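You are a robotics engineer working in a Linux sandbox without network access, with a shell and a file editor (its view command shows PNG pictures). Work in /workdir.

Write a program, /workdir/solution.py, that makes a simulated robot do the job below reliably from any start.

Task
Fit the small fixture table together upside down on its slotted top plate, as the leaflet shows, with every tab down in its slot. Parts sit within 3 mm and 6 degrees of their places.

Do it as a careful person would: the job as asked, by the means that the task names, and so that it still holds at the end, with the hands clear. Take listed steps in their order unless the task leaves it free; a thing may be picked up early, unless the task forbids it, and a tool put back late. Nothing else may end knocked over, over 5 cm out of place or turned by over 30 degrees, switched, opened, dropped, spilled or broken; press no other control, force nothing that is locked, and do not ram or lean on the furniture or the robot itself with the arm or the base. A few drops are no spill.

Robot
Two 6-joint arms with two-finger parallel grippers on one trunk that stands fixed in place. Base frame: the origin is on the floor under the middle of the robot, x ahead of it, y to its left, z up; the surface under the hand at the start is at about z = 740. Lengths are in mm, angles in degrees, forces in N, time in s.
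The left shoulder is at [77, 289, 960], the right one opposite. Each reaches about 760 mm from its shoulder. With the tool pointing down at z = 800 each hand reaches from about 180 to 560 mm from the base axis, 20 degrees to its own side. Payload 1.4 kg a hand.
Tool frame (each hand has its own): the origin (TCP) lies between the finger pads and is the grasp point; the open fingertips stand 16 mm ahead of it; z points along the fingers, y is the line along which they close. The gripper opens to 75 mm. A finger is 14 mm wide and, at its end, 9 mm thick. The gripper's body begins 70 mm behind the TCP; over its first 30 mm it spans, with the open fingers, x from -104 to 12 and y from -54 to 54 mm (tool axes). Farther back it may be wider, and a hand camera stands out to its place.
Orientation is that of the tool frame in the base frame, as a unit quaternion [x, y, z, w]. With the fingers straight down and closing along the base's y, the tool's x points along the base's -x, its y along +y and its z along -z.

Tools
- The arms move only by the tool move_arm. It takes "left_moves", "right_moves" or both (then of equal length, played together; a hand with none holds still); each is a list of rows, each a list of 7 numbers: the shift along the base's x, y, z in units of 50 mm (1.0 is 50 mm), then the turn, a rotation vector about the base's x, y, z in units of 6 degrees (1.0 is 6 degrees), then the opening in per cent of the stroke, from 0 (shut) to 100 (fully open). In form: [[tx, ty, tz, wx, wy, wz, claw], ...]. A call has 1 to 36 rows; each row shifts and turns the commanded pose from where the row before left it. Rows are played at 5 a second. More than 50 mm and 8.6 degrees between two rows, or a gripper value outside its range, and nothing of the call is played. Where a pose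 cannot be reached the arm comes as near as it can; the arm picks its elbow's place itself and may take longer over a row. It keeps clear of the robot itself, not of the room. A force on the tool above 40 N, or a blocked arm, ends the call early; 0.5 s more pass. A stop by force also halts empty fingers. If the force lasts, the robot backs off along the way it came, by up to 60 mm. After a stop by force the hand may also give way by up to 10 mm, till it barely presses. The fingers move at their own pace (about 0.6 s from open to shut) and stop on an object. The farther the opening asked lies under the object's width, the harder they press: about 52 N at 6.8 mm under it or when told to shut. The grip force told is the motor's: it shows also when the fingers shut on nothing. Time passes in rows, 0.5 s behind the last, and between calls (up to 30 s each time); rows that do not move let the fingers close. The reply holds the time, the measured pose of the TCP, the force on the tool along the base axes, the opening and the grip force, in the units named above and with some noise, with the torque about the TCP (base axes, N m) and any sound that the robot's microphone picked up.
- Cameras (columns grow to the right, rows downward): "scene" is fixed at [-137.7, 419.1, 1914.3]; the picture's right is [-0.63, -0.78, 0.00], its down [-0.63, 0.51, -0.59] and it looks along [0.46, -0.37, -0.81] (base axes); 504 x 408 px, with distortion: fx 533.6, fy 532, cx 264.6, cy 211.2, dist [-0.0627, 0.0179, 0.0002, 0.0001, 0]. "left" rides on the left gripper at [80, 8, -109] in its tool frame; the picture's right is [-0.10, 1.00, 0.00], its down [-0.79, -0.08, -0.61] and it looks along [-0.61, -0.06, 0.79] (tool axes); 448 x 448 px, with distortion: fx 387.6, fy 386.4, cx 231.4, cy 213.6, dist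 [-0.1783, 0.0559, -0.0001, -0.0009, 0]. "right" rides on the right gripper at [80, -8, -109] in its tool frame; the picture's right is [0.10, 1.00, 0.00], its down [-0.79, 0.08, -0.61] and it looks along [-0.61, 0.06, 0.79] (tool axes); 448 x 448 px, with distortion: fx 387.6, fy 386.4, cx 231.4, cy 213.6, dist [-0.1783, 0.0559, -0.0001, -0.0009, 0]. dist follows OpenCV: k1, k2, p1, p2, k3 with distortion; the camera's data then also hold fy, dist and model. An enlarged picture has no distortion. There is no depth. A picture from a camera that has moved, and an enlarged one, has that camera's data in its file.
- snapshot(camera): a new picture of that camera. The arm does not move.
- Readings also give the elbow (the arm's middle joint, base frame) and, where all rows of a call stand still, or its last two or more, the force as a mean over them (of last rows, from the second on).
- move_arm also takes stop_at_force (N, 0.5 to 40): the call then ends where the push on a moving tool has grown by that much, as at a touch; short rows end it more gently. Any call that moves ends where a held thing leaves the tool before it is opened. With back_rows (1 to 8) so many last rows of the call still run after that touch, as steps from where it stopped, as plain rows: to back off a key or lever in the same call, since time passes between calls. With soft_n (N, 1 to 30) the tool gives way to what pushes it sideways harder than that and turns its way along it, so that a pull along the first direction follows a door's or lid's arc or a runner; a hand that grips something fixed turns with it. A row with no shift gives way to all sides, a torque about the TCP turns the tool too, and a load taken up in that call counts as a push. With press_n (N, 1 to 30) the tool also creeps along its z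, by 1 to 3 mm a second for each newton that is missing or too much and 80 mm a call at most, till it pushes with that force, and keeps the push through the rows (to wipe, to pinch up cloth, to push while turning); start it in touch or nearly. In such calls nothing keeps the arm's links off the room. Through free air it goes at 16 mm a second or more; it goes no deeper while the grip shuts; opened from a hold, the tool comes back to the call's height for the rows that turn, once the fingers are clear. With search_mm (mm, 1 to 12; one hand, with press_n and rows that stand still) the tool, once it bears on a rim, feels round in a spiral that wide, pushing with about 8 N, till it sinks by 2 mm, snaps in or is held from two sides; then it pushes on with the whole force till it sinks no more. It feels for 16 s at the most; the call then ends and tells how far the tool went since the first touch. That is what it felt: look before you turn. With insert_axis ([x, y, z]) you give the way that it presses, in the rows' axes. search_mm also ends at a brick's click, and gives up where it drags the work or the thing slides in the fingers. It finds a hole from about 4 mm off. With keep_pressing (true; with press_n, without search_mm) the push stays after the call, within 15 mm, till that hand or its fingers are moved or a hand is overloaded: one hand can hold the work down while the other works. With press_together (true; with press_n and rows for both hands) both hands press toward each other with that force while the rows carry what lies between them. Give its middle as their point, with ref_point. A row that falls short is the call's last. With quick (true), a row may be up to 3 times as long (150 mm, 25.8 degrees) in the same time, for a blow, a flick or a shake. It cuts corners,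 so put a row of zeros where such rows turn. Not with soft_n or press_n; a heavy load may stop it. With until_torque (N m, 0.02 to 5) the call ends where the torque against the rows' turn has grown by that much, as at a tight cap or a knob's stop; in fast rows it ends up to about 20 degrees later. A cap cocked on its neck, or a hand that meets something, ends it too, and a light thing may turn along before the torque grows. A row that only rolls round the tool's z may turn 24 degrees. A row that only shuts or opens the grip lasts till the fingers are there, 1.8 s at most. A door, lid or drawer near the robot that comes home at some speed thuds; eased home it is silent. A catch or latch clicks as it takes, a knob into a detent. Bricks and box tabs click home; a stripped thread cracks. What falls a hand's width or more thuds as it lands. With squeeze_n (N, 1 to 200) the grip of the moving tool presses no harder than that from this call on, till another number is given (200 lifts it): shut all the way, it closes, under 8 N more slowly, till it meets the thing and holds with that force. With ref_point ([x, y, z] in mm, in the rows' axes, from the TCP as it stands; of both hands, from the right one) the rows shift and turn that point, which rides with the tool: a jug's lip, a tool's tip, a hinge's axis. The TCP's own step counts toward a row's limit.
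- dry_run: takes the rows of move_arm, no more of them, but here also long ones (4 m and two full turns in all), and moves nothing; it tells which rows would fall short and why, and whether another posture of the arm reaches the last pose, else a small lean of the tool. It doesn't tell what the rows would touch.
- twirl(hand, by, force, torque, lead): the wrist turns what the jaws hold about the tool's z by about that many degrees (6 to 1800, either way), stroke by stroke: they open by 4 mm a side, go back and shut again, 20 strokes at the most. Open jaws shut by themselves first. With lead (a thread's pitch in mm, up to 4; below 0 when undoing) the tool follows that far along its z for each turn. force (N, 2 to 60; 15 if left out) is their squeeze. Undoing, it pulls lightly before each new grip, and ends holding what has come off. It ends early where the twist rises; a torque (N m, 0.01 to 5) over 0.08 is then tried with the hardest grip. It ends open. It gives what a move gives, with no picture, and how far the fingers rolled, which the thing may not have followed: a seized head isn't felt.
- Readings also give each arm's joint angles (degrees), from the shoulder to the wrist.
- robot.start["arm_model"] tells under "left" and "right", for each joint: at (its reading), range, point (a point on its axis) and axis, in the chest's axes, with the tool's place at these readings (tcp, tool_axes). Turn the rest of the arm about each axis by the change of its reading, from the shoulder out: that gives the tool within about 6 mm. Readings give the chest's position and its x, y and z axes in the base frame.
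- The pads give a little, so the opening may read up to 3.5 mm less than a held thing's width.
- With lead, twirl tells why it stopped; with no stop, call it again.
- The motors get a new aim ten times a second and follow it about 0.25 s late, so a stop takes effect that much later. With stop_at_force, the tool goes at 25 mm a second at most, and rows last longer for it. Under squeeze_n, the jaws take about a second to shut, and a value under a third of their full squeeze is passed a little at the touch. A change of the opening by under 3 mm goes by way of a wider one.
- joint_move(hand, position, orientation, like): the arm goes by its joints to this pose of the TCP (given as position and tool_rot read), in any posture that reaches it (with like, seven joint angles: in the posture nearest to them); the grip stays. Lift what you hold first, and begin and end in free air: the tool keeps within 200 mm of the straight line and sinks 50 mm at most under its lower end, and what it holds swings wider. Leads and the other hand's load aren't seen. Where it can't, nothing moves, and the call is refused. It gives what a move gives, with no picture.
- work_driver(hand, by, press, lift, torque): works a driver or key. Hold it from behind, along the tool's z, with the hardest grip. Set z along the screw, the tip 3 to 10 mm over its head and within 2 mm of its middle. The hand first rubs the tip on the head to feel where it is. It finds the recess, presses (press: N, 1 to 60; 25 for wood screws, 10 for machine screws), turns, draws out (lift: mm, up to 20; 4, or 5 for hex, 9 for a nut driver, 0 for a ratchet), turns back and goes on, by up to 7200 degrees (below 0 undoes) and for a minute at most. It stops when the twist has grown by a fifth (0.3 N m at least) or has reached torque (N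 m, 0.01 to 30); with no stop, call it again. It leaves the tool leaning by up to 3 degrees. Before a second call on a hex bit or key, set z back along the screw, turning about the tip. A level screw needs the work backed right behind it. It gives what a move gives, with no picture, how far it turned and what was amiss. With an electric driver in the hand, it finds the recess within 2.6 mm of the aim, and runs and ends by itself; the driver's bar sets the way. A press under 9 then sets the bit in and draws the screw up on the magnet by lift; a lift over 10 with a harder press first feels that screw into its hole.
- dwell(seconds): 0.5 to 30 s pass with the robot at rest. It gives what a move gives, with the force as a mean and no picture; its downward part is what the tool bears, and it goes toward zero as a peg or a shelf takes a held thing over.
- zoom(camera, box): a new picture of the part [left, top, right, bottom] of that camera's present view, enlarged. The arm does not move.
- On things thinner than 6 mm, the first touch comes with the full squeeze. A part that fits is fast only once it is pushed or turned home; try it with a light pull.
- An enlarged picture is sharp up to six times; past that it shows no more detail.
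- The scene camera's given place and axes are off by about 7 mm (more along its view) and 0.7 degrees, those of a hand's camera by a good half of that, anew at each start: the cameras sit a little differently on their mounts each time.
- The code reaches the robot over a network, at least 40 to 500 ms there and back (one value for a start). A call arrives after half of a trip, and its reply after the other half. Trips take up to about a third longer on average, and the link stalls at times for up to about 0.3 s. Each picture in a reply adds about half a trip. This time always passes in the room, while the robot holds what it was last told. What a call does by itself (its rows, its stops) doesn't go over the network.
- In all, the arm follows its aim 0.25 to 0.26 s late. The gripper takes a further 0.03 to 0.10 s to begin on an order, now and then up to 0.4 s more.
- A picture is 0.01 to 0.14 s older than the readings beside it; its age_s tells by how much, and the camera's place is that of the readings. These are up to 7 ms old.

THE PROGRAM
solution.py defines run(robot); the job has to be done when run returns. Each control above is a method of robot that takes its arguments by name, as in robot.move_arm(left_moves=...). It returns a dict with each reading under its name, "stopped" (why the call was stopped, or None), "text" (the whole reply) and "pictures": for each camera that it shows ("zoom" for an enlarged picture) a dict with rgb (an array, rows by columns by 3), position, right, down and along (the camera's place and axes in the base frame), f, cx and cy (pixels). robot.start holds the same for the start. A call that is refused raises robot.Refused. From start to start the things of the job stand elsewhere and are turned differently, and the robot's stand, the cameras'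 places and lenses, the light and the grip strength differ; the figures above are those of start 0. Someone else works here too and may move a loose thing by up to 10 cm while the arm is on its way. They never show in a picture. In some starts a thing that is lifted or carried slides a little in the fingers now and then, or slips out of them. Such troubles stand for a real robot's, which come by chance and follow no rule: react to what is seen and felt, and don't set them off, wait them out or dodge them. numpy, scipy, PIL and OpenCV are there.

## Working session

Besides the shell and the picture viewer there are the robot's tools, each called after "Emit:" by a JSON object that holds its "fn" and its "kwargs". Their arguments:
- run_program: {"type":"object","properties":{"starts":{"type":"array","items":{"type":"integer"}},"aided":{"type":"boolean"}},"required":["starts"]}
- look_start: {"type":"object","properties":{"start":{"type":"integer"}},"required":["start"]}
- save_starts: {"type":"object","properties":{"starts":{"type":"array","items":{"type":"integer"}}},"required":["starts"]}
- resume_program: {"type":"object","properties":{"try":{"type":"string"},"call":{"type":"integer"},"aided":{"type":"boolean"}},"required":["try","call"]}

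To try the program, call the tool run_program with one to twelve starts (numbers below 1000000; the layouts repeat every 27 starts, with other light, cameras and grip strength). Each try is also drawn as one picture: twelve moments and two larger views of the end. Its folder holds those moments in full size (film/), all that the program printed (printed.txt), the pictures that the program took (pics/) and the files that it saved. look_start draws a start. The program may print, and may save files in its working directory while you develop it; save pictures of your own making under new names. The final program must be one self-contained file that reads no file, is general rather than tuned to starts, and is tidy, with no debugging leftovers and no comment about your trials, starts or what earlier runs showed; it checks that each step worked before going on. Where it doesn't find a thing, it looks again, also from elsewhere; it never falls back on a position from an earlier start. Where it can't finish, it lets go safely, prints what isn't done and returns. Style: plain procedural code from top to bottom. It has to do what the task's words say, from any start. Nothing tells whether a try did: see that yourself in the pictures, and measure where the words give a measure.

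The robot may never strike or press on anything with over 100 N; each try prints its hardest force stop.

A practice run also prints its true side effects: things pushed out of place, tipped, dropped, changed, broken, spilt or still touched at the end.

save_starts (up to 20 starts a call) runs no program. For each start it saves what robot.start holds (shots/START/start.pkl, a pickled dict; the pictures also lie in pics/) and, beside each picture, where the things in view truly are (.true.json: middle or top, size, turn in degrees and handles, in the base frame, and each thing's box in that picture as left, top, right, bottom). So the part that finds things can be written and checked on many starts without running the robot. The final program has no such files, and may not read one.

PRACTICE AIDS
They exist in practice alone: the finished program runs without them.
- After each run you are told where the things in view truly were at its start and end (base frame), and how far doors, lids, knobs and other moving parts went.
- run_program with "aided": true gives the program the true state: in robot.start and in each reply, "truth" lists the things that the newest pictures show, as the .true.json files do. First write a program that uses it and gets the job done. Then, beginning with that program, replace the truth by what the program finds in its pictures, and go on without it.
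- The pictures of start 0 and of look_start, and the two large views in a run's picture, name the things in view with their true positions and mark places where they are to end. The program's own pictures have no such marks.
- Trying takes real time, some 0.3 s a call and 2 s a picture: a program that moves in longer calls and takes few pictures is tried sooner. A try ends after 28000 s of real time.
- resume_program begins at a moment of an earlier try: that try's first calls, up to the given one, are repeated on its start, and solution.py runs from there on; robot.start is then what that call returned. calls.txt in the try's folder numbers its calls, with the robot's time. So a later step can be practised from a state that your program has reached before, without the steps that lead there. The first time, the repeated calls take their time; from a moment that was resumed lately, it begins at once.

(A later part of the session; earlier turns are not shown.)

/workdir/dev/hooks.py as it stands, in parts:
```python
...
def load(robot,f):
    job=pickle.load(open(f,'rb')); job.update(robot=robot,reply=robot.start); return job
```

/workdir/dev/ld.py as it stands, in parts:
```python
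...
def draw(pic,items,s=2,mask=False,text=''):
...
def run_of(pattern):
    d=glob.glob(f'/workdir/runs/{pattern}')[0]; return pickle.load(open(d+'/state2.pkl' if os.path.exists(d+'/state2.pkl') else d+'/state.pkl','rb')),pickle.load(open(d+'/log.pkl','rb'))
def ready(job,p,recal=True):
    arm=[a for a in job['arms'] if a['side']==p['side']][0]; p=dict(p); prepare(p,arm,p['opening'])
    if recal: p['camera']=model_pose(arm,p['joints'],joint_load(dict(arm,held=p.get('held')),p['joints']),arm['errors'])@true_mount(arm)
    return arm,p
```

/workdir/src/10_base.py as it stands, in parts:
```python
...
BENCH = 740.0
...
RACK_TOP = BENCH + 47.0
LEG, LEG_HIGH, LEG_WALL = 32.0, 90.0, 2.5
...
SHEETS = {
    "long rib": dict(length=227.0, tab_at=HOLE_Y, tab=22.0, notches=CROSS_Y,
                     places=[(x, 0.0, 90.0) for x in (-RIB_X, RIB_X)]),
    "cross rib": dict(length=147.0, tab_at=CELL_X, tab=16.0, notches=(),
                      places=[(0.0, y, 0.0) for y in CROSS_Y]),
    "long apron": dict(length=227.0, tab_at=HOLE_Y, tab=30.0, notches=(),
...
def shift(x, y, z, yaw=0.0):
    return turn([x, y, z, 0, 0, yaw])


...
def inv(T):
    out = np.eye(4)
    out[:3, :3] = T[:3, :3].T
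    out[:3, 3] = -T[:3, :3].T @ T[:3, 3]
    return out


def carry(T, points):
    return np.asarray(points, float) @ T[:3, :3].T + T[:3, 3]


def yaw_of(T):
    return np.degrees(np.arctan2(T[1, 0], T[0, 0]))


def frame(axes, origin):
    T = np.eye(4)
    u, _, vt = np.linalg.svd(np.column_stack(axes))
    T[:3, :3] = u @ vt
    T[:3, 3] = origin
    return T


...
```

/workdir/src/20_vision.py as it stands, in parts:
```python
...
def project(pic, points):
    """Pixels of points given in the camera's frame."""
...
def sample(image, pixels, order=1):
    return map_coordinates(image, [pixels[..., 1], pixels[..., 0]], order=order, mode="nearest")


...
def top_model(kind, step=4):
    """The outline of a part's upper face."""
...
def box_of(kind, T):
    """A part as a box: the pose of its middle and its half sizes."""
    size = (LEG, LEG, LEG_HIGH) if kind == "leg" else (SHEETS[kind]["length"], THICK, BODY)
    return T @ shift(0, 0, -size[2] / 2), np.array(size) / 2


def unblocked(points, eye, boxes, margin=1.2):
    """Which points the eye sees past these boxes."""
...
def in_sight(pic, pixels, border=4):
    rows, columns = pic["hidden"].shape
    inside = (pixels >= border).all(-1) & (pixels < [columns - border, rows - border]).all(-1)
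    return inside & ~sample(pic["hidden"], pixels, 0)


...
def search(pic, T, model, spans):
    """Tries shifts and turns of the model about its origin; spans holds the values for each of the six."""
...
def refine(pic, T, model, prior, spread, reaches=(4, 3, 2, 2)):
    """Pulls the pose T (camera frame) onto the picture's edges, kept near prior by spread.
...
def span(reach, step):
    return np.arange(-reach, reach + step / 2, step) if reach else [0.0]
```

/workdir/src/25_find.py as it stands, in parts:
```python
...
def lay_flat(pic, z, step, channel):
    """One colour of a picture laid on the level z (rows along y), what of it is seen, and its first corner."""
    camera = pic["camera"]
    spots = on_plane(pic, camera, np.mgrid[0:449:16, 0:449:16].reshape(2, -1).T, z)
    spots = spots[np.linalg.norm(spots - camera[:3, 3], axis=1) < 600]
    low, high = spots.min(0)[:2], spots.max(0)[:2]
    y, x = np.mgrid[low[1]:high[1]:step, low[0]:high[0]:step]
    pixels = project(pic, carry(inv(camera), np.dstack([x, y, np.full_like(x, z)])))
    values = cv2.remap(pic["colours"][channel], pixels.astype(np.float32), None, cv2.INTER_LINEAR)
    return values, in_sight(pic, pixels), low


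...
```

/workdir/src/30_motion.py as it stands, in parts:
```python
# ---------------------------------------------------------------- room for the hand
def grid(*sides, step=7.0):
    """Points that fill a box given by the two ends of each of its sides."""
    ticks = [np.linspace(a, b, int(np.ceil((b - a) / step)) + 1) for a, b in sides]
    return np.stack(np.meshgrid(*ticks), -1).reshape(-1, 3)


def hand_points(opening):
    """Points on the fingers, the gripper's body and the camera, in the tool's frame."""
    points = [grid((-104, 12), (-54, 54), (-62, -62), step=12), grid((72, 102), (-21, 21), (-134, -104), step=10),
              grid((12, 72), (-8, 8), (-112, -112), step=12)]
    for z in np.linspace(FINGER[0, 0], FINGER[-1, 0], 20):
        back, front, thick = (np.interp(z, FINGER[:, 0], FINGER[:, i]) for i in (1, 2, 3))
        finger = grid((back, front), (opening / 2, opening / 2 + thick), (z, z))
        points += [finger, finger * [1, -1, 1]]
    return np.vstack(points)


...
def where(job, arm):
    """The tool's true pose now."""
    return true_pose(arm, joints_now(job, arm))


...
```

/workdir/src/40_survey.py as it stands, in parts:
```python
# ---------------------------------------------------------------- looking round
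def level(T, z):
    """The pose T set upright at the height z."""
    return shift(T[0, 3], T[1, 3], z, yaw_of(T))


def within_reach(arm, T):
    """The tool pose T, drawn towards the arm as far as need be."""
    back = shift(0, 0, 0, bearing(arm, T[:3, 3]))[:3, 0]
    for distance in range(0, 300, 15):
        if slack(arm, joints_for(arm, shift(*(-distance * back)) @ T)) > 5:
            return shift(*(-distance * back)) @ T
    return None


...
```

View /workdir/view/a.png

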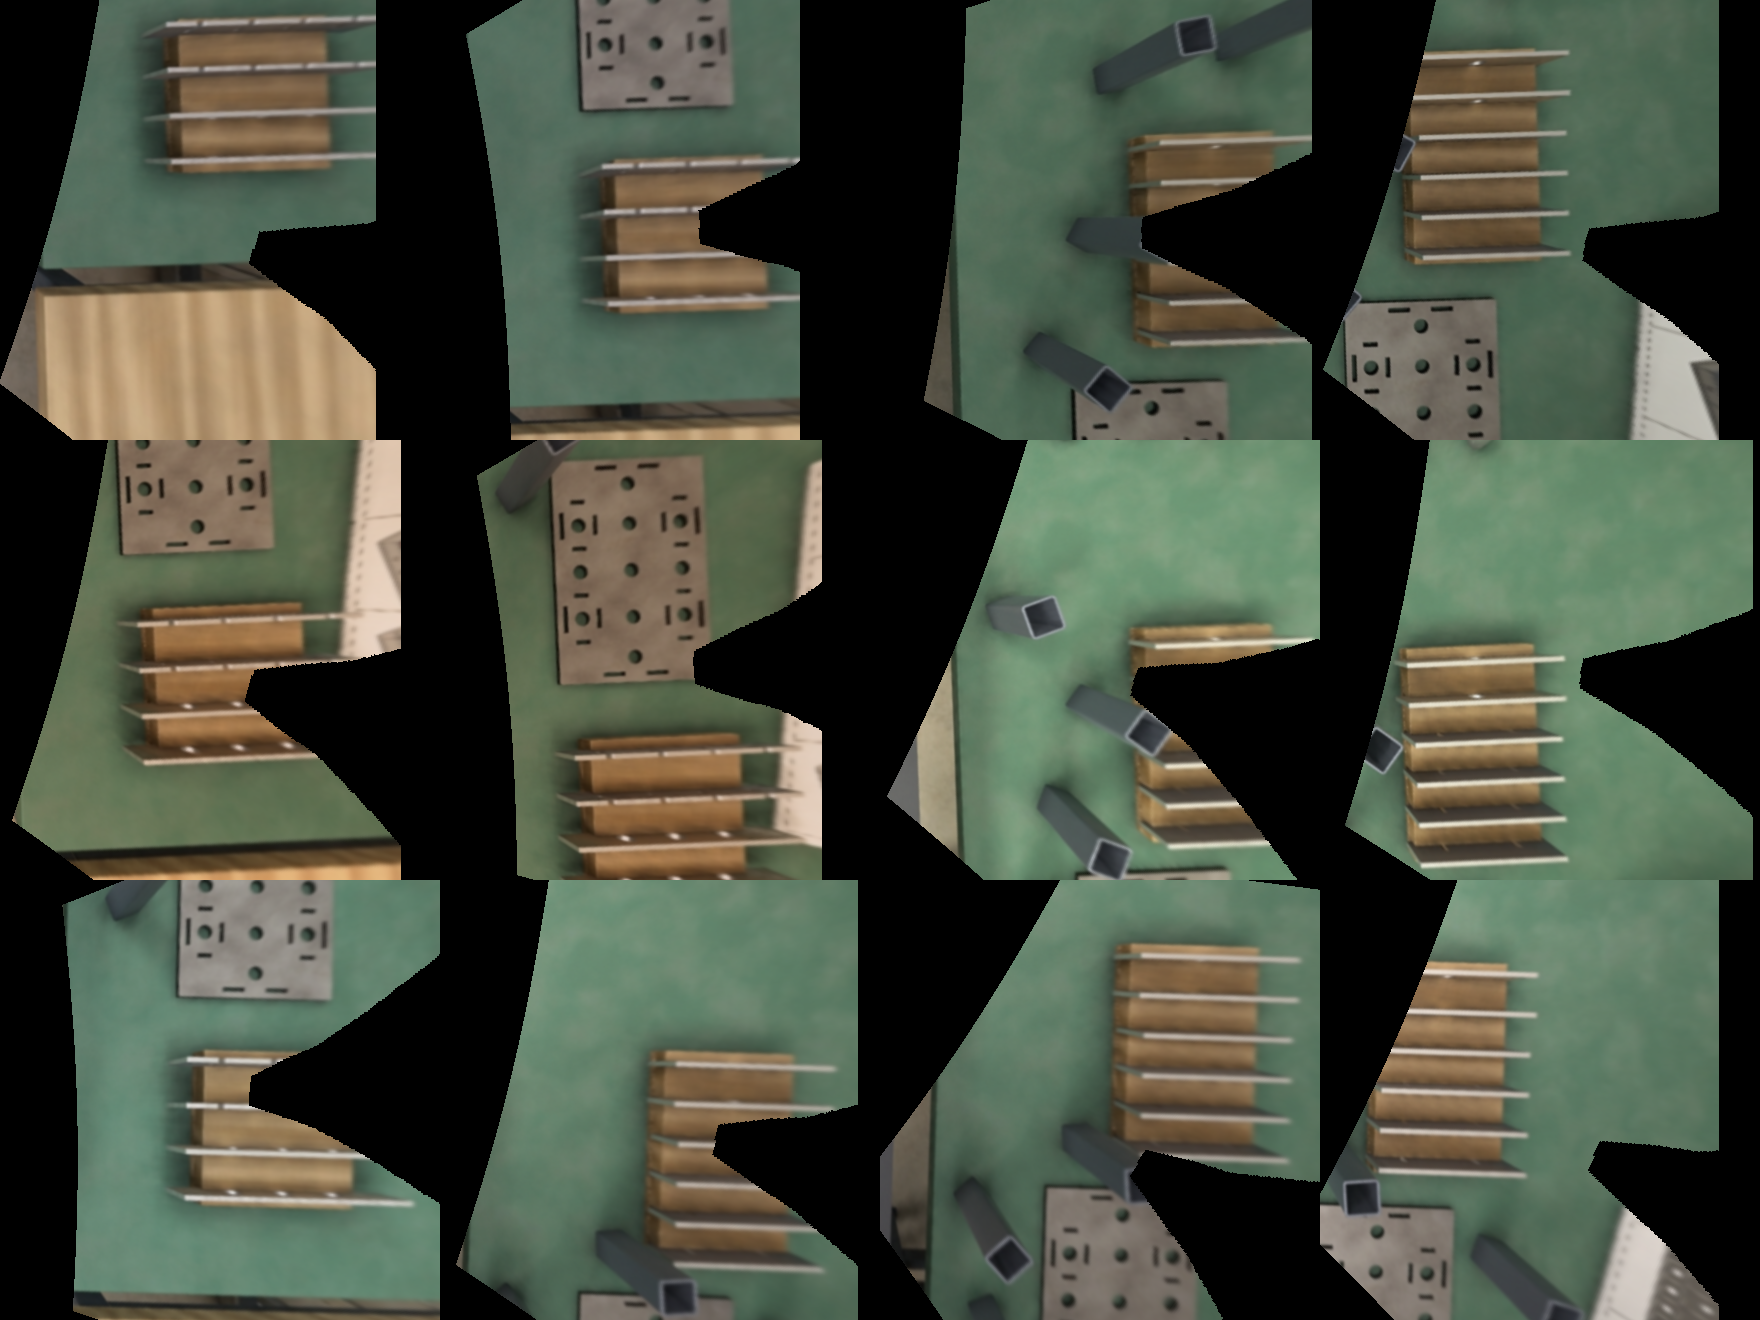

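```bash
cd /workdir && python3 - <<'E'
s=open('src/25_find.py').read()
s=s.replace('axis=1) < 600]','axis=1) < 700]')
s+='''

def peaks(score, least, apart):
    """Rows and columns of the highest places of a map, best first."""
    tops = (score > least) & (score == cv2.dilate(score, np.ones(apart, np.uint8)))
    return sorted(zip(*np.nonzero(tops)), key=lambda at: -score[at])


def fit_top(pic, kind, T, reach, boxes=(), height=1.5):
    """Fits a part's upper face near the pose T. Returns its pose and the share of its outline that was met."""
    model = top_model(kind)
    model = model[unblocked(carry(T, model[:, :3]), pic["camera"][:3, 3], boxes)]
    prior = inv(pic["camera"]) @ T
    if in_sight(pic, project(pic, carry(prior, model[:, :3]))).sum() < 0.5 * len(top_model(kind)):
        return None, 0.0
    if kind == "leg":
        spans, spread = [span(reach, 1), span(reach, 1), [0], [0], [0], span(6, 3)], [5, 5, height, 0.3, 0.3, 10]
    else:
        spans, spread = [[0], span(reach, 0.5), [0], [0], [0], span(1.5, 0.5)], [3, 5, height, 0.2, 0.3, 3]
    seen, share, _, _ = refine(pic, search(pic, prior, model, spans), model, prior, spread, (2, 2, 2))
    return pic["camera"] @ seen, share


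def leg_guesses(pic):
    """Places where a picture shows something like the bright rim and the dark mouth of a leg."""
    step, size = 1.25, 33
    blue, seen, low = lay_flat(pic, BENCH + LEG_HIGH, step, 2)
    blue = np.log(cv2.GaussianBlur(blue, (0, 0), 0.6))
    y, x = (np.mgrid[:size, :size] - size // 2) * step
    yaws, scores = range(0, 90, 10), []
    for yaw in np.radians(yaws):
        sides = []
        for angle in yaw + np.arange(4) * np.pi / 2:
            out, along = x * np.cos(angle) + y * np.sin(angle), y * np.cos(angle) - x * np.sin(angle)
            rim, mouth = ((np.abs(out - at) < 1.3) & (np.abs(along) < at - 2) for at in (LEG / 2 - 1.2, LEG / 2 - 6.5))
            sides.append(cv2.filter2D(blue, -1, rim / rim.sum() - mouth / mouth.sum()))
        scores.append(np.min(sides, 0))
    best = np.max(scores, 0) * cv2.erode(seen.astype(np.uint8), np.ones((21, 21), np.uint8), borderValue=0)
    return [(best[at], shift(*(low + step * np.array(at[::-1])), BENCH + LEG_HIGH, yaws[np.argmax(scores, 0)[at]]))
            for at in peaks(best, 0.06, (21, 21))[:8]]


def find_legs(pics):
    """The poses of the legs that stand on the bench in these pictures, the surest first."""
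    legs = []
    for _, T in sorted([guess for pic in pics for guess in leg_guesses(pic)], key=lambda guess: -guess[0]):
        if all(np.linalg.norm(T[:2, 3] - leg[:2, 3]) > LEG - 4 for _, leg in legs):
            boxes = [box_of("leg", leg) for _, leg in legs]
            fits = [(*fit_top(pic, "leg", T, 5, boxes), np.linalg.norm(pic["camera"][:3, 3] - T[:3, 3])) for pic in pics]
            fits = sorted([fit for fit in fits if fit[0] is not None and fit[2] < 600], key=lambda fit: fit[2] / (fit[1] + 0.01))
            if fits and fits[0][1] > 0.7 and np.mean([fit[1] for fit in fits[:3]]) > 0.62:
                legs.append((fits[0][1], level(fits[0][0], BENCH + LEG_HIGH)))
    return [leg for _, leg in legs]


def ridge(image, step):
    """By what share a strip as wide as a sheet, running along the rows, outshines both its sides."""
    middle, apart = cv2.blur(image, (3, 2 * int(1.5 / step) + 1)), int(round(6 / step))
    return 1 - np.maximum(np.roll(middle, apart, 0), np.roll(middle, -apart, 0)) / np.maximum(middle, 1)


def sheet_guesses(pic):
    """Places where a picture shows a long bright strip at the height of a sheet in its rack."""
    step = 1.5
    blue, seen, low = lay_flat(pic, RACK_TOP, step, 2)
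    size, guesses = int(np.hypot(*blue.shape)), []
    seen = cv2.erode(seen.astype(np.uint8), np.ones((7, 7), np.uint8), borderValue=0)
    for yaw in range(-90, 90, 3):
        A = cv2.getRotationMatrix2D((blue.shape[1] / 2, blue.shape[0] / 2), yaw, 1)
        A[:, 2] += (size - np.array(blue.shape[::-1])) / 2
        strips = np.clip(ridge(cv2.warpAffine(blue, A, (size, size)), step), -0.05, 0.25) * cv2.warpAffine(seen, A, (size, size))
        score = cv2.blur(strips.astype(np.float32), (int(100 / step), 1))
        for row, column in peaks(score, 0.1, (9, 81)):
            spot = cv2.invertAffineTransform(A) @ [column, row, 1]
            guesses.append((score[row, column], shift(*(low + step * spot), RACK_TOP, yaw)))
    return guesses


def strip_profile(pic, T, boxes):
    """The bright strip near the pose T: its pose, and its brightness along it (NaN where it can't be told)."""
    across, along = np.mgrid[-20:21, -240:241]
    points = carry(T, np.dstack([along, across, 0 * along]))
    pixels = project(pic, carry(inv(pic["camera"]), points))
    seen = in_sight(pic, pixels[20]) & (np.linalg.norm(points[20] - pic["camera"][:3, 3], axis=1) < 700)
    seen &= unblocked(points[20], pic["camera"][:3, 3], boxes, 5)
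    core = seen & (np.abs(along[0]) < 60)
    if core.sum() < 50:
        return None, None
    patch = sample(pic["colours"][2], pixels)
    strips, columns = np.clip(ridge(patch, 1), -0.05, 0.4), np.arange(481)
    lines = list(itertools.product(span(6, 0.5), span(0.04, 0.005)))
    rows = np.array([20 + offset + slope * along[0] for offset, slope in lines])
    scores = map_coordinates(strips, [rows, columns + 0 * rows], order=1)
    best = (np.maximum(scores, 0) * seen * np.exp(-(along[0] / 120) ** 2)).sum(1).argmax()
    if np.median(scores[best][core]) < 0.1:
        return None, np.where(seen, 0.0, np.nan)
    middle, left, right = (np.mean([map_coordinates(patch, [rows[best] + side + d, columns], order=1, mode="nearest")
                                    for d in (-1, 0, 1)], 0) for side in (0, -6, 6))
    top = np.percentile(middle[core], 60)
    seen &= np.minimum(left, right) < 0.9 * top
    return T @ shift(0, lines[best][0], 0, np.degrees(lines[best][1])), np.where(seen, np.minimum(middle / top, 1.08), np.nan)


def sheet_scores(profile):
    """How well each kind of sheet, with its middle at each place, explains a strip's brightness."""
    def mean(a, b):
        return np.nanmean([np.roll(profile, -d) for d in range(int(round(a)), int(round(b)) + 1)], 0) * 1.0
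    scores = []
    for sheet in SHEETS.values():
        half = sheet["length"] / 2
        score = np.convolve(np.nan_to_num(np.clip(profile - 0.85, -0.2, 0.05)), np.ones(int(sheet["length"])), "same") / 25
        for s in (-1, 1):
            inside, outside = (np.mean([np.roll(profile, -int(s * (half + side * d))) for d in (1.5, 2.5, 3.5, 4.5)], 0)
                               for side in (-1, 1))
            score += np.nan_to_num(np.minimum(inside - outside, 0.2))
        for x in sheet["notches"]:
            notch, beside = (np.mean([np.roll(profile, -int(round(x + d))) for d in ds], 0)
                             for ds in ((-2, -1, 0, 1, 2), (-10, -8, 8, 10)))
            score += np.nan_to_num(np.minimum(beside - notch, 0.15) - 0.03)
        scores.append(score)
    return np.array(scores)


def find_sheets(pics, boxes):
    """The kinds and poses of the sheets that stand in their racks in these pictures."""
    sheets, tried = [], []
    for _, T in sorted([guess for pic in pics for guess in sheet_guesses(pic)], key=lambda guess: -guess[0]):
        if any((np.abs(carry(inv(other), T[:3, 3])[:2]) < [reach, 12]).all() for other, reach in tried):
            continue
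        views = [(np.linalg.norm(pic["camera"][:3, 3] - T[:3, 3]), *strip_profile(pic, T, boxes)) for pic in pics]
        views = sorted([view for view in views if view[2] is not None], key=lambda view: view[0])[:4]
        good = [view for view in views if view[1] is not None]
        tried.append((T, 40))
        if good and 2 * len(good) >= len(views) + (len(views) == 2):
            scores = sum(cv2.blur(sheet_scores(profile), (3, 1)) / distance ** 3 for distance, _, profile in good)
            scores = scores[:, 150:331] / sum(1 / view[0] ** 3 for view in good)
            k, at = np.unravel_index(scores.argmax(), scores.shape)
            if scores[k, at] > 0.2:
                sheets.append((list(SHEETS)[k], good[0][1] @ shift(at - 90, 0, 0)))
                DEBUG.append((scores.max(1), len(good), len(views)))
                tried.append((sheets[-1][1], SHEETS[sheets[-1][0]]["length"] / 2 + 40))
    return sheets
DEBUG=[]
'''
s=s.replace('''    def mean(a, b):
        return np.nanmean([np.roll(profile, -d) for d in range(int(round(a)), int(round(b)) + 1)], 0) * 1.0
''','')
open('src/25_find.py','w').write(s)
s=open('src/40_survey.py').read()
a=s.index('def level'); b=s.index('def within_reach'); lv=s[a:b]; s=s[:a]+s[b:]
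open('src/40_survey.py','w').write(s)
s=open('src/10_base.py').read()
s=s.replace('def frame(axes',lv+'def frame(axes')
open('src/10_base.py','w').write(s)
E
cat > dev/det.py <<'E'
exec(open('/workdir/dev/ld.py').read())
LAY=pickle.load(open('/workdir/dev/layouts.pkl','rb'))
for d in sys.argv[1:]:
    job,L=run_of(os.path.basename(d)); n=int(d.split('start')[1])%27; px,py=LAY[n]['P']
    pics=[ready(job,p)[1] for p in L[:28] if p['opening']<5]
    P=job['plate']; P=P if P[0,0]>0 else P@shift(0,0,0,180); W=shift(px,py,746)@inv(P)
    t=time.time(); legs=find_legs(pics); t1=time.time(); DEBUG.clear(); sh=find_sheets(pics,[box_of('leg',T) for T in legs]); print(d,'time %.1f %.1f'%(t1-t,time.time()-t1),len(legs),len(sh))
    for T in legs:
        T=W@T; g=min(LAY[n]['legs'],key=lambda l:np.hypot(l[0]-T[0,3],l[1]-T[1,3])); print('  leg',T[:2,3].round(),np.r_[T[:2,3]-g[:2],(yaw_of(T)-g[2]+45)%90-45].round(1),end='')
    print()
    tr=[('long rib',15,201),('long rib',15,247),('long apron',15,293),('long apron',15,339)]+[('cross rib',55,-185-40*i) for i in range(4)]+[('short apron',55,-345),('short apron',55,-385)]
    for (k,T),g in sorted(zip(sh,DEBUG),key=lambda a:-a[0][1][1,3]):
        T=W@T; c=min(tr,key=lambda l:np.hypot(l[1]+px-T[0,3],l[2]+py-T[1,3])); e=np.r_[T[:2,3]-[px+c[1],py+c[2]],yaw_of(T)]; s=np.sort(g[0])
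        if k!=c[0] or np.abs(e[:2]).max()>6 or s[-1]-s[-2]<.04: print('   ',k,'OK' if k==c[0] else 'WRONG',c[2],e.round(1),*g)
E
python3 dev/det.py runs/02[34]*
```

```text
runs/023_start0 time 25.2 20.4 2 10
  leg [ 370. -153.] [-1.7 -0.3  0. ]  leg [ 770. -145.] [346.9 137.1 -26.1]
runs/023_start1 time 22.5 20.2 0 12

    long apron WRONG 201 [ 15.8 -13.9  -0.6] [0.45 0.49 0.49 0.49] 3 3
    long apron WRONG 201 [-266.8 -194.9   79.2] [0.37 0.37 0.45 0.43] 1 1
runs/024_start29 time 16.9 19.7 1 10
  leg [ 586. -143.] [289.6  -7.7 -10.4]
runs/024_start32 time 18.0 18.3 1 10
  leg [551.  99.] [-0.8  0.4 -0. ]
    cross rib OK -305 [ 1.7 -2.7  0. ] [0.31 0.48 0.39 0.46] 4 4
    short apron OK -345 [ 3.1 -3.   0.6] [0.32 0.43 0.38 0.47] 4 4
runs/024_start38 time 22.7 19.3 2 10
  leg [292.  81.] [ 0.5  1.2 -0.2]  leg [685.  77.] [117.6  94.1 -27. ]
    cross rib OK -305 [ 2.5 -0.1  0. ] [0.26 0.44 0.35 0.4 ] 4 4
runs/024_start41 time 24.1 19.9 0 10

    cross rib OK -185 [ 0.9 -0.8 -0.5] [0.29 0.45 0.37 0.42] 4 4
runs/024_start43 time 21.2 20.7 0 10

runs/024_start49 time 23.1 20.6 2 12
  leg [ 441. -334.] [ 2.3 -2.   0.1]  leg [ 355. -195.] [ 1.3 -1.3 -0.7]
    long apron WRONG 201 [ 13.1 -13.5   0.5] [0.25 0.28 0.31 0.31] 2 4
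    long apron WRONG -185 [29.1 27.5  0.5] [0.28 0.33 0.33 0.33] 2 4/workdir/src/25_find.py:96: RuntimeWarning: divide by zero encountered in log
  blue = np.log(cv2.GaussianBlur(blue, (0, 0), 0.6))
```

```bash
cd /workdir && cat > /tmp/t.py <<'E'
exec(open('/workdir/dev/ld.py').read())
LAY=pickle.load(open('/workdir/dev/layouts.pkl','rb')); ims=[]
for d in ('023_start0','023_start1','024_start43'):
    job,L=run_of(d); n=int(d.split('start')[1])%27; px,py=LAY[n]['P']
    P=job['plate']; P=P if P[0,0]>0 else P@shift(0,0,0,180); W=P@inv(shift(px,py,746))
    for p in L[14:22]:
        arm,p=ready(job,p); G=leg_guesses(p)
        for x,y,yw in LAY[n]['legs']:
            T=W@shift(x,y,830,yw); F,sh=fit_top(p,'leg',T,5)
            if F is None: continue
            g=[s for s,t in G if np.linalg.norm(t[:2,3]-T[:2,3])<8]
            c=project(p,carry(inv(p['camera']),T[:3,3])).astype(int); I=draw(p,[(project(p,carry(inv(p['camera'])@F,top_model('leg')[::2,:3])),(0,0,255))],3); I=np.pad(I,((90,90),(90,90),(0,0)))[c[1]*3:c[1]*3+180,c[0]*3:c[0]*3+180].copy()
            cv2.putText(I,'%.2f %.2f %d'%(g[0] if g else 0,sh,np.linalg.norm(p['camera'][:3,3]-T[:3,3])),(3,14),0,0.5,(0,255,255),1); ims.append(I)
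        print(np.round([s for s,t in G],2))
sheet(ims[:50],10)
E
python3 /tmp/t.py 2>&1 | head -12
```

```text
/workdir/src/25_find.py:96: RuntimeWarning: divide by zero encountered in log
  blue = np.log(cv2.GaussianBlur(blue, (0, 0), 0.6))
[0.1  0.1  0.09 0.08 0.07 0.06 0.06 0.06]
[0.11]
[0.16 0.12 0.11 0.11 0.11 0.1  0.1  0.09]
[0.11 0.11 0.09 0.07]
[0.07 0.07 0.07 0.07]
[0.08 0.08 0.07 0.07 0.06]
[0.12 0.08]
[]
[]
[0.12 0.1  0.09 0.08]
```

View /workdir/view/a.png

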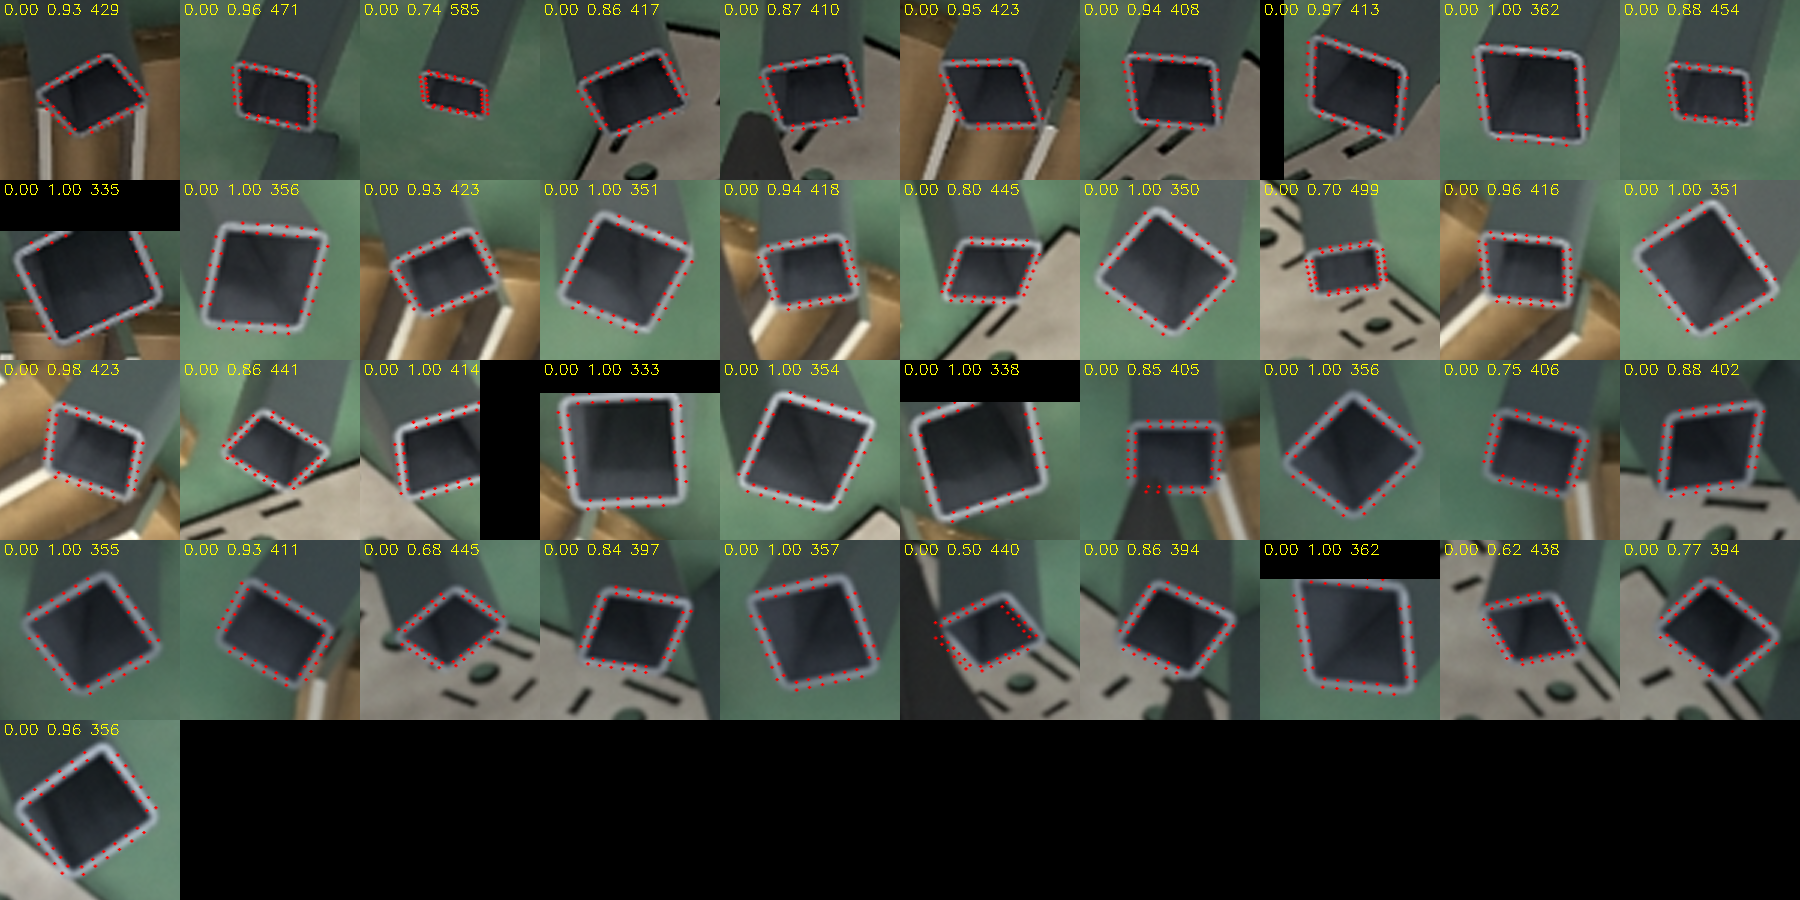

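```bash
cd /workdir && python3 - <<'E'
s=open('src/25_find.py').read()
s=s.replace('axis=1) < 700]','axis=1) < 620]')
s=s.replace('None, cv2.INTER_LINEAR)','None, cv2.INTER_LINEAR,\n                       borderMode=cv2.BORDER_REPLICATE)')
s=s.replace('step, size = 1.25, 33','step, size = 1.6, 25').replace('np.ones((21, 21), np.uint8), borderValue=0)','np.ones((17, 17), np.uint8), borderValue=0)').replace('peaks(best, 0.06, (21, 21))[:8]','peaks(best, 0.08, (17, 17))[:6]')
s=s.replace('rim / rim.sum() - mouth / mouth.sum()))','np.float32(rim / rim.sum() - mouth / mouth.sum())))')
s=s.replace('''    step = 1.5
    blue, seen, low = lay_flat(pic, RACK_TOP''','''    step = 2.0
    blue, seen, low = lay_flat(pic, RACK_TOP''').replace('range(-90, 90, 3)','range(-88, 90, 4)').replace('(int(100 / step), 1)','(int(80 / step), 1)').replace('peaks(score, 0.1, (9, 81))','peaks(score, 0.1, (7, 61))')
s=s.replace('''        strips = np.clip(ridge(cv2.warpAffine(blue, A, (size, size)), step), -0.05, 0.25) * cv2.warpAffine(seen, A, (size, size))
        score = cv2.blur(strips.astype(np.float32), (int(80 / step), 1))''','''        strips = np.clip(ridge(cv2.warpAffine(blue, A, (size, size)), step), -0.05, 0.25)
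        score = cv2.blur(strips * cv2.warpAffine(seen, A, (size, size)), (int(80 / step), 1))''')
s=s.replace('span(0.04, 0.005)','span(0.05, 0.005)')
open('src/25_find.py','w').write(s)
E
python3 dev/det.py runs/02[34]*
```

```text
runs/023_start0 time 27.7 14.3 4 10
  leg [ 370. -153.] [-1.6 -0.3 -0.1]  leg [ 424. -283.] [ 1. -1.  0.]  leg [ 457. -460.] [ 0.8 -0.7 -0.1]  leg [ 593. -494.] [ 0.3 -1.6 -0. ]
runs/023_start1 time 27.9 13.8 4 12
  leg [334. -48.] [ 1.2 -1.5 -0.3]  leg [314.  65.] [ 1.2 -2.5 -0.3]  leg [ 284. -264.] [ 0.8 -1.6  0.3]  leg [ 372. -159.] [ 1.  -2.1  0.1]
    long apron OK 293 [ 0.8 -0.2  0.1] [0.41 0.46 0.51 0.47] 2 2
    long apron WRONG 201 [ 15.6 -13.8  -0.2] [0.46 0.49 0.49 0.49] 3 3
    cross rib WRONG -385 [ -1.8 -15.4  -0.2] [0.37 0.42 0.42 0.42] 2 4
runs/024_start29 time 28.2 13.3 5 10
  leg [ 243. -203.] [-0.1 -0.5 -0.5]  leg [ 296. -136.] [-0.3 -0.6  0.4]  leg [ 351. -408.] [0.7 0.2 0.8]  leg [ 320. -349.] [ 0.4 -0.1 -0.6]  leg [ 586. -142.] [290.5  -7.2  -7.7]
runs/024_start32 time 29.6 11.7 4 10
  leg [551.  99.] [-1.1  0.4  0.7]  leg [239. -72.] [0.1 0.5 0. ]  leg [ 246. -309.] [ 1.1 -2.8  0.1]  leg [ 363. -428.] [ 2.8 -2.8  0.1]
    cross rib OK -305 [ 1.8 -2.6 -0.4] [0.31 0.48 0.39 0.46] 4 4
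runs/024_start38 time 26.1 11.3 3 10
  leg [ 388. -120.] [ 0.3 -1.  -0.5]  leg [270. -51.] [-1.6 -0.2  0.2]  leg [291.  81.] [ 0.5  1.3 -0.3]
    cross rib OK -185 [ 1.6  0.1 -0.1] [0.26 0.39 0.33 0.39] 4 4
runs/024_start41 time 27.4 11.9 6 10
  leg [285. -97.] [-0.4 -1.6 -1. ]  leg [ 336. -506.] [ 1.1 -0.8 -0.2]  leg [ 283. -220.] [-0.7 -0.6 -0.2]  leg [ 676. -446.] [ 3.6 -3.1 -0.3]  leg [706. -40.] [ 34.4 402.8  43.6]  leg [709. -79.] [ 37.4 364.1  41.4]
    cross rib OK -185 [ 0.5 -0.4 -0.5] [0.29 0.45 0.36 0.41] 4 4
runs/024_start43 time 24.3 11.8 4 10
  leg [315. -38.] [ 0.8 -0.9  0.1]  leg [ 292. -115.] [-0.7 -0.6  0.2]  leg [ 291. -313.] [0.6 0.1 0. ]  leg [ 368. -381.] [ 0.5  0.7 -0.1]
runs/024_start49 time 23.9 14.9 4 13
  leg [321.  18.] [-0.  1. -0.]  leg [613. -12.] [-0.5  1.2 -1.4]  leg [ 441. -334.] [ 2.3 -2.   0.1]  leg [ 355. -195.] [ 1.5 -1.3 -0.7]
    long apron WRONG 201 [ 12.9 -12.9   0.5] [0.25 0.28 0.31 0.31] 2 4
    long apron WRONG 201 [-293.4 -150.1   73.1] [0.37 0.32 0.46 0.34] 2 4
    cross rib OK -185 [-10.7  27.4   0.5] [0.28 0.33 0.33 0.33] 2 4
```

```bash
cd /workdir && python3 - <<'E'
s=open('src/25_find.py').read()
a=s.index('def find_legs'); b=s.index('def ridge')
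s=s[:a]+'''def leg_is_plain(pic, T):
    """Whether the picture shows an even, dark body under the rim at T."""
    eye = carry(inv(T), pic["camera"][:3, 3])
    axis = np.abs(eye[:2]).argmax()
    face = grid((np.sign(eye[axis]) * LEG / 2,) * 2, (-9, 9), (-70, -12), step=4)[:, [axis, 1 - axis, 2]]
    pixels = project(pic, carry(inv(pic["camera"]) @ T, face))
    red = sample(pic["colours"][0], pixels[in_sight(pic, pixels)])
    return len(red) < 10 or np.percentile(red, 80) < 1.16 * np.percentile(red, 20)


def nearest_views(pics, point, count):
    """The pictures that show a point from nearest."""
    seeing = [pic for pic in pics if in_sight(pic, project(pic, carry(inv(pic["camera"]), [point])), 10)[0]]
    return sorted(seeing, key=lambda pic: np.linalg.norm(pic["camera"][:3, 3] - point))[:count]


def find_legs(pics):
    """The poses of the legs that stand on the bench in these pictures, the surest first."""
    legs = []
    guesses = [guess for pic in pics for guess in leg_guesses(pic) if leg_is_plain(pic, guess[1])]
    for g, T in sorted(guesses, key=lambda guess: -guess[0]):
        if all(np.linalg.norm(T[:2, 3] - leg[:2, 3]) > LEG - 4 for leg in legs):
            boxes = [box_of("leg", leg) for leg in legs]
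            fits = [fit_top(pic, "leg", T, 5, boxes) for pic in nearest_views(pics, T[:3, 3], 3)]
            fits = sorted([fit for fit in fits if fit[0] is not None], key=lambda fit: -fit[1])
            if VERB: print(round(g,2),T[:2,3],np.round([f[1] for f in fits],2))
            if fits and fits[0][1] > 0.7 and np.mean([fit[1] for fit in fits]) > 0.6:
                legs.append(level(fits[0][0], BENCH + LEG_HIGH))
    return legs


'''+s[b:]+'VERB=False\n'
s=s.replace('''    if np.median(scores[best][core]) < 0.1:
        return None, np.where(seen, 0.0, np.nan)''','''    if VERB: print('      ',T[:2,3],round(np.median(scores[best][core]),2))
    if np.median(scores[best][core]) < 0.1:
        return None, np.where(seen, 0.0, np.nan)''')
s=s.replace('''for pic in pics]
        views = sorted([view for view in views if view[2] is not None], key=lambda view: view[0])[:4]''','''
                 for pic in nearest_views(pics, T[:3, 3], 4)]
        views = [view for view in views if view[2] is not None]''').replace('boxes)) \n','boxes))\n').replace('< [reach, 12]','< [reach, 22]')
open('src/25_find.py','w').write(s)
m=open('src/30_motion.py').read(); a=m.index('def grid'); b=m.index('def hand_points'); g=m[a:b]; open('src/30_motion.py','w').write(m[:a]+m[b:])
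s=open('src/10_base.py').read(); s=s.replace('def frame(axes',g+'def frame(axes'); open('src/10_base.py','w').write(s)
E
sed -i 's/^for d in sys.argv/VERB=bool(os.environ.get("V"))\nfor d in sys.argv/' dev/det.py
V=1 python3 dev/det.py runs/024_start38 runs/024_start49 | awk '/^      /{k=$1$2$3; if(k!=p){printf "\n%s",$0}else{printf " %s",$NF}; p=k; next}{print}' | cut -c1-150
```

```text
0.35 [ 383.57 -109.74] [1.   0.88 0.68]
0.32 [265.57 -47.03] [0.75 0.75 0.75]
0.29 [279.42  84.59] [0.86 0.85 0.6 ]
0.27 [558.29  -1.53] [0.66 0.57 0.53]
0.25 [561.52  -1.74] [0.68 0.65 0.55]
0.21 [560.25  -2.15] [0.58 0.57 0.54]
0.2 [557.97  -2.54] [0.68 0.61 0.6 ]
0.19 [558.08  -3.44] [0.66 0.61 0.59]
0.16 [444.11 501.53] [0.25 0.21]
0.15 [173.05 -34.15] [0.3  0.12 0.12]
0.15 [351.33 492.86] [0.33 0.26 0.06]
0.15 [313.   496.87] [0.26 0.21 0.2 ]
0.15 [304.85 328.67] [0.27 0.17 0.16]
0.15 [173.02 -21.41] [0.41 0.21 0.14]
0.15 [333.73 491.26] [0.24 0.18 0.04]
0.15 [340.2  496.87] [0.24 0.23 0.02]
0.14 [303.25 287.07] [0.24 0.21 0.21]
0.14 [306.53 292.86] [0.21 0.2  0.16]
0.14 [304.93 332.86] [0.32 0.28 0.19]
0.14 [171.42   8.99] [0.19 0.07 0.04]
0.14 [319.33 492.86] [0.25 0.22 0.21]
0.14 [644.11 511.13] [0.25 0.18 0.05]
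0.14 [305.02 329.39] [0.26 0.21 0.21]
0.14 [306.62 289.39] [0.26 0.22 0.18]
0.13 [608.91 507.93] [0.35 0.29 0.22]
0.13 [594.51 507.93] [0.51 0.19 0.09]
0.13 [508.11 506.33] [0.33 0.21 0.08]
0.13 [301.8  375.27] [0.32 0.3  0.25]
0.13 [303.33 372.86] [0.31 0.26 0.26]
0.13 [303.4  336.87] [0.26 0.23 0.22]
0.13 [303.42 370.99] [0.28 0.21 0.17]
0.12 [303.4  295.27] [0.24 0.22 0.22]
0.12 [420.11 503.13] [0.38 0.21 0.21]
0.12 [ 388.86 -196.6 ] [0.29 0.25 0.17]
0.12 [444.69 156.87] [0.17 0.14 0.11]
0.12 [ 393.52 -193.74] [0.32 0.27 0.22]
0.11 [440.91 144.51] [0.31 0.25 0.17]
0.11 [410.73 152.8 ] [0.2  0.18 0.09]
0.11 [394.73 151.2 ] [0.17 0.16 0.09]
0.11 [438.29 126.47] [0.22 0.2  0.12]
0.11 [447.89  75.27] [0.16 0.14 0.11]
0.11 [348.69 102.47] [0.19 0.12 0.11]
0.11 [430.29 156.87] [0.25 0.24 0.22]
0.11 [ 393.57 -191.03] [0.32 0.26 0.21]
0.1 [316.22 124.59] [0.17 0.17 0.17]
0.1 [413.65 154.27] [0.19 0.16 0.09]
0.1 [415.53  69.6 ] [0.19 0.16 0.11]
0.1 [ 438.37 -295.03] [0.14 0.12 0.1 ]
0.1 [397.93  68.  ] [0.2  0.14 0.12]
0.09 [396.05 154.27] [0.41 0.15 0.14]

       [364.25 362.87] 0.3
       [364.25 362.87] 0.32
       [364.25 362.87] 0.29
       [ 470.46 -274.07] 0.35 0.28 0.3 0.27
       [ 470.46 -234.07] 0.36 0.28 0.32 0.34
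       [ 503.53 -193.4 ] 0.28 0.32 0.27 0.25
       [ 469.53 -155.4 ] 0.36 0.34 0.34 0.31
       [ 495.53 -113.4 ] 0.28 0.26 0.22 0.22
       [ 474.5  -314.68] 0.22 0.3 0.21 0.22
       [456.37 270.62] 0.32
       [456.37 270.62] 0.29
       [456.37 270.62] 0.28
       [456.37 270.62] 0.29
       [454.25 318.87] 0.28
       [454.25 318.87] 0.33
       [454.25 318.87] 0.26
       [454.25 318.87] 0.27
       [426.85 410.57] 0.28
       [426.85 410.57] 0.31
       [426.85 410.57] 0.25
       [426.85 410.57] 0.27
       [185.82 129.89] -0.0
       [185.82 129.89] -0.02
       [185.82 129.89] -0.01
       [185.82 129.89] 0.05
       [392.25 206.87] 0.2
       [392.25 206.87] 0.0 0.0
       [392.25 206.87] -0.02
       [420.26 -69.03] 0.01 0.01 0.01
       [420.26 -69.03] -0.0runs/024_start38 time 14.1 10.7 3 10
  leg [ 388. -120.] [ 0.3 -1.  -0.5]  leg [270. -51.] [-1.6 -0.2  0.2]  leg [290.  81.] [-1.2  0.5 -0.5]
    cross rib OK -185 [ 1.6  0.1 -0.1] [0.26 0.39 0.33 0.39] 4 4
0.4 [317.2   16.68] [1.   1.   0.84]
0.31 [611.63 -17.38] [0.91 0.75 0.71]
0.29 [ 434.62 -334.99] [1.   1.   0.82]
0.29 [ 349.44 -196.36] [1.   1.   0.96]
0.18 [359.64 362.03] [0.26 0.2  0.19]
0.17 [359.64 325.23] [0.33 0.22 0.19]
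0.17 [313.98 526.96] [0.21]
0.16 [359.79 327.4 ] [0.47 0.31 0.19]
0.16 [360.38 371.76] [0.28 0.26 0.25]
0.16 [288.38 526.96] [0.19]
0.16 [361.39 367.4 ] [0.27 0.26 0.25]
0.15 [360.38 410.16] [0.45 0.3  0.27]
0.15 [400.38 525.36] [0.26 0.2  0.07]
0.15 [465.21 527.2 ] [0.33 0.25 0.22]
0.15 [361.39 404.2 ] [0.48 0.34 0.21]
0.15 [434.99 517.8 ] [0.27 0.26 0.21]
0.14 [494.01 199.2 ] [0.16 0.14 0.12]
0.14 [486.8   82.28] [0.22 0.18 0.16]
0.14 [412.41 530.4 ] [0.22 0.21 0.18]
0.14 [183.03  75.57] [0.11 0.04 0.02]
0.14 [178.23  59.57] [0.19 0.12 0.03]
0.14 [564.59 517.8 ] [0.26 0.24]
0.14 [652.41 525.6 ] [0.27 0.27 0.07]
0.14 [173.43  -1.23] [0.34 0.14 0.12]
0.14 [506.81 527.2 ] [0.24 0.21]
0.14 [438.01 530.4 ] [0.23 0.19 0.19]
0.14 [478.8   51.88] [0.23 0.11 0.09]
0.14 [736.43 102.62] [0.56 0.25 0.2 ]
0.13 [457.6  180.65] [0.19 0.13 0.12]
0.13 [487.05 167.54] [0.26 0.18 0.14]
0.13 [493.78 183.24] [0.34 0.27 0.2 ]
0.13 [469.45  85.94] [0.28 0.18 0.12]
0.13 [485.2   -0.92] [0.38 0.23 0.17]
0.13 [387.6   31.08] [0.22 0.16 0.11]
0.13 [477.78 183.24] [0.26 0.26 0.21]
0.13 [487.05  85.94] [0.25 0.23 0.17]
0.12 [493.78 100.04] [0.2  0.14 0.14]
0.12 [443.85 -96.46] [0.42 0.27 0.18]
0.12 [ 397.82 -267.79] [0.35 0.34 0.28]
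0.12 [ 530.42 -267.47] [0.26 0.25 0.2 ]
0.12 [441.6  180.65] [0.32 0.09 0.09]
0.12 [ 178.48 -249.02] [0.49]
0.12 [476.18 100.04] [0.31 0.3  0.12]
0.12 [457.6   99.05] [0.21 0.16 0.14]
0.12 [ 397.44 -265.16] [0.34 0.32 0.31]
0.12 [358.4  151.85] [0.24 0.24 0.2 ]
0.12 [436.08 -57.02] [0.4  0.25 0.16]
0.11 [367.64 104.43] [0.34 0.15 0.12]
0.11 [362.48  96.58] [0.32 0.23 0.14]
0.11 [361.24 134.83] [0.22 0.21 0.11]
0.11 [ 456.82 -198.67] [0.3  0.28 0.21]
0.11 [425.24 -50.77] [0.24 0.23 0.2 ]
0.09 [ 428.22 -229.39] [0.26 0.25 0.17]

       [434.43 447.24] 0.32
       [434.43 447.24] 0.27
       [510.82 -78.16] 0.31
       [510.82 -78.16] 0.28
       [510.82 -78.16] 0.32
       [510.82 -78.16] 0.27
       [ 506.11 -155.92] 0.29 0.32 0.28 0.26
       [ 510.11 -117.92] 0.36 0.36 0.29 0.32
       [ 510.87 -199.08] 0.32 0.4 0.28 0.28
       [ 502.91 -237.14] 0.31 0.27 0.38 0.26
       [209.17 139.9 ] 0.0 -0.0 -0.02 -0.05
       [478.82 401.84] 0.31
       [478.82 401.84] 0.27 0.27
       [478.82 401.84] 0.26
       [ 567.5  -280.63] 0.24 0.29 0.22 0.2
       [477.71 309.64] 0.3
       [477.71 309.64] 0.26 0.26
       [477.71 309.64] 0.24
       [473.71 355.64] 0.29
       [473.71 355.64] 0.26
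       [473.71 355.64] 0.24
       [473.71 355.64] 0.25
       [223.13 191.98] 0.15
       [223.13 191.98] 0.28
       [455.19 -33.97] 0.02
       [455.19 -33.97] 0.03
       [455.19 -33.97] -0.02
       [455.19 -33.97] 0.01
       [459.71 241.64] 0.06
       [459.71 241.64] 0.1
       [459.71 241.64] 0.01
       [459.71 241.64] 0.0
       [365.73  47.41] -0.0 -0.0
       [365.73  47.41] -0.01 -0.01
       [498.11 -49.92] 0.01
       [498.11 -49.92] -0.03
       [498.11 -49.92] 0.1
       [498.11 -49.92] -0.03
       [225.42  49.44] -0.01 -0.01
       [225.42  49.44] -0.0
       [225.42  49.44] 0.14
       [387.69 105.97] 0.03
       [387.69 105.97] 0.0 0.0 0.0runs/024_start49 time 14.1 10.2 4 11
  leg [321.  18.] [-0.  1. -0.]  leg [613. -12.] [-0.5  1.2 -1.4]  leg [ 441. -334.] [ 2.3 -2.   0.1]  leg [ 355. -195.] [ 1.5 -1.3 -0.7]
    long apron WRONG 201 [-293.4 -150.1   73.1] [0.37 0.32 0.46 0.34] 2 2
```

```bash
cd /workdir && python3 - <<'E'
s=open('src/25_find.py').read()
s=s.replace('peaks(best, 0.08, (17, 17))[:6]','peaks(best, 0.16, (17, 17))[:8]').replace('fits[0][1] > 0.7 and np.mean([fit[1] for fit in fits]) > 0.6','fits[0][1] > 0.6 and np.mean([fit[1] for fit in fits]) > 0.5')
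s=s.replace('np.median(scores[best][core]) < 0.1:','np.median(scores[best][core]) < 0.16:').replace('peaks(score, 0.1, (7, 61))','peaks(score, 0.13, (7, 61))')
import re
s=re.sub(r' *if VERB:.*\n','',s).replace('VERB=False\n','').replace('for g, T in sorted(guesses','for _, T in sorted(guesses')
open('src/25_find.py','w').write(s)
E
python3 dev/det.py runs/02[34]* | grep -v "^  leg"
```

```text
runs/023_start0 time 7.9 8.8 4 10
runs/023_start1 time 7.4 7.5 4 11
    long apron OK 293 [ 0.8 -0.2  0.1] [0.41 0.46 0.51 0.47] 2 2
    long apron WRONG 201 [-267.3 -195.9   78.9] [0.36 0.38 0.45 0.43] 1 1
runs/024_start29 time 7.3 7.7 4 10
    cross rib OK -265 [-0.2 -0.2  0.2] [0.29 0.48 0.35 0.48] 4 4
runs/024_start32 time 7.2 6.8 4 10
    cross rib OK -305 [ 1.8 -2.6 -0.4] [0.31 0.48 0.39 0.46] 4 4
runs/024_start38 time 7.1 6.7 4 10
    cross rib OK -185 [ 1.6  0.1 -0.1] [0.26 0.39 0.33 0.39] 4 4
runs/024_start41 time 7.0 7.2 4 10
runs/024_start43 time 7.6 8.5 5 10
runs/024_start49 time 7.4 7.1 4 10
```

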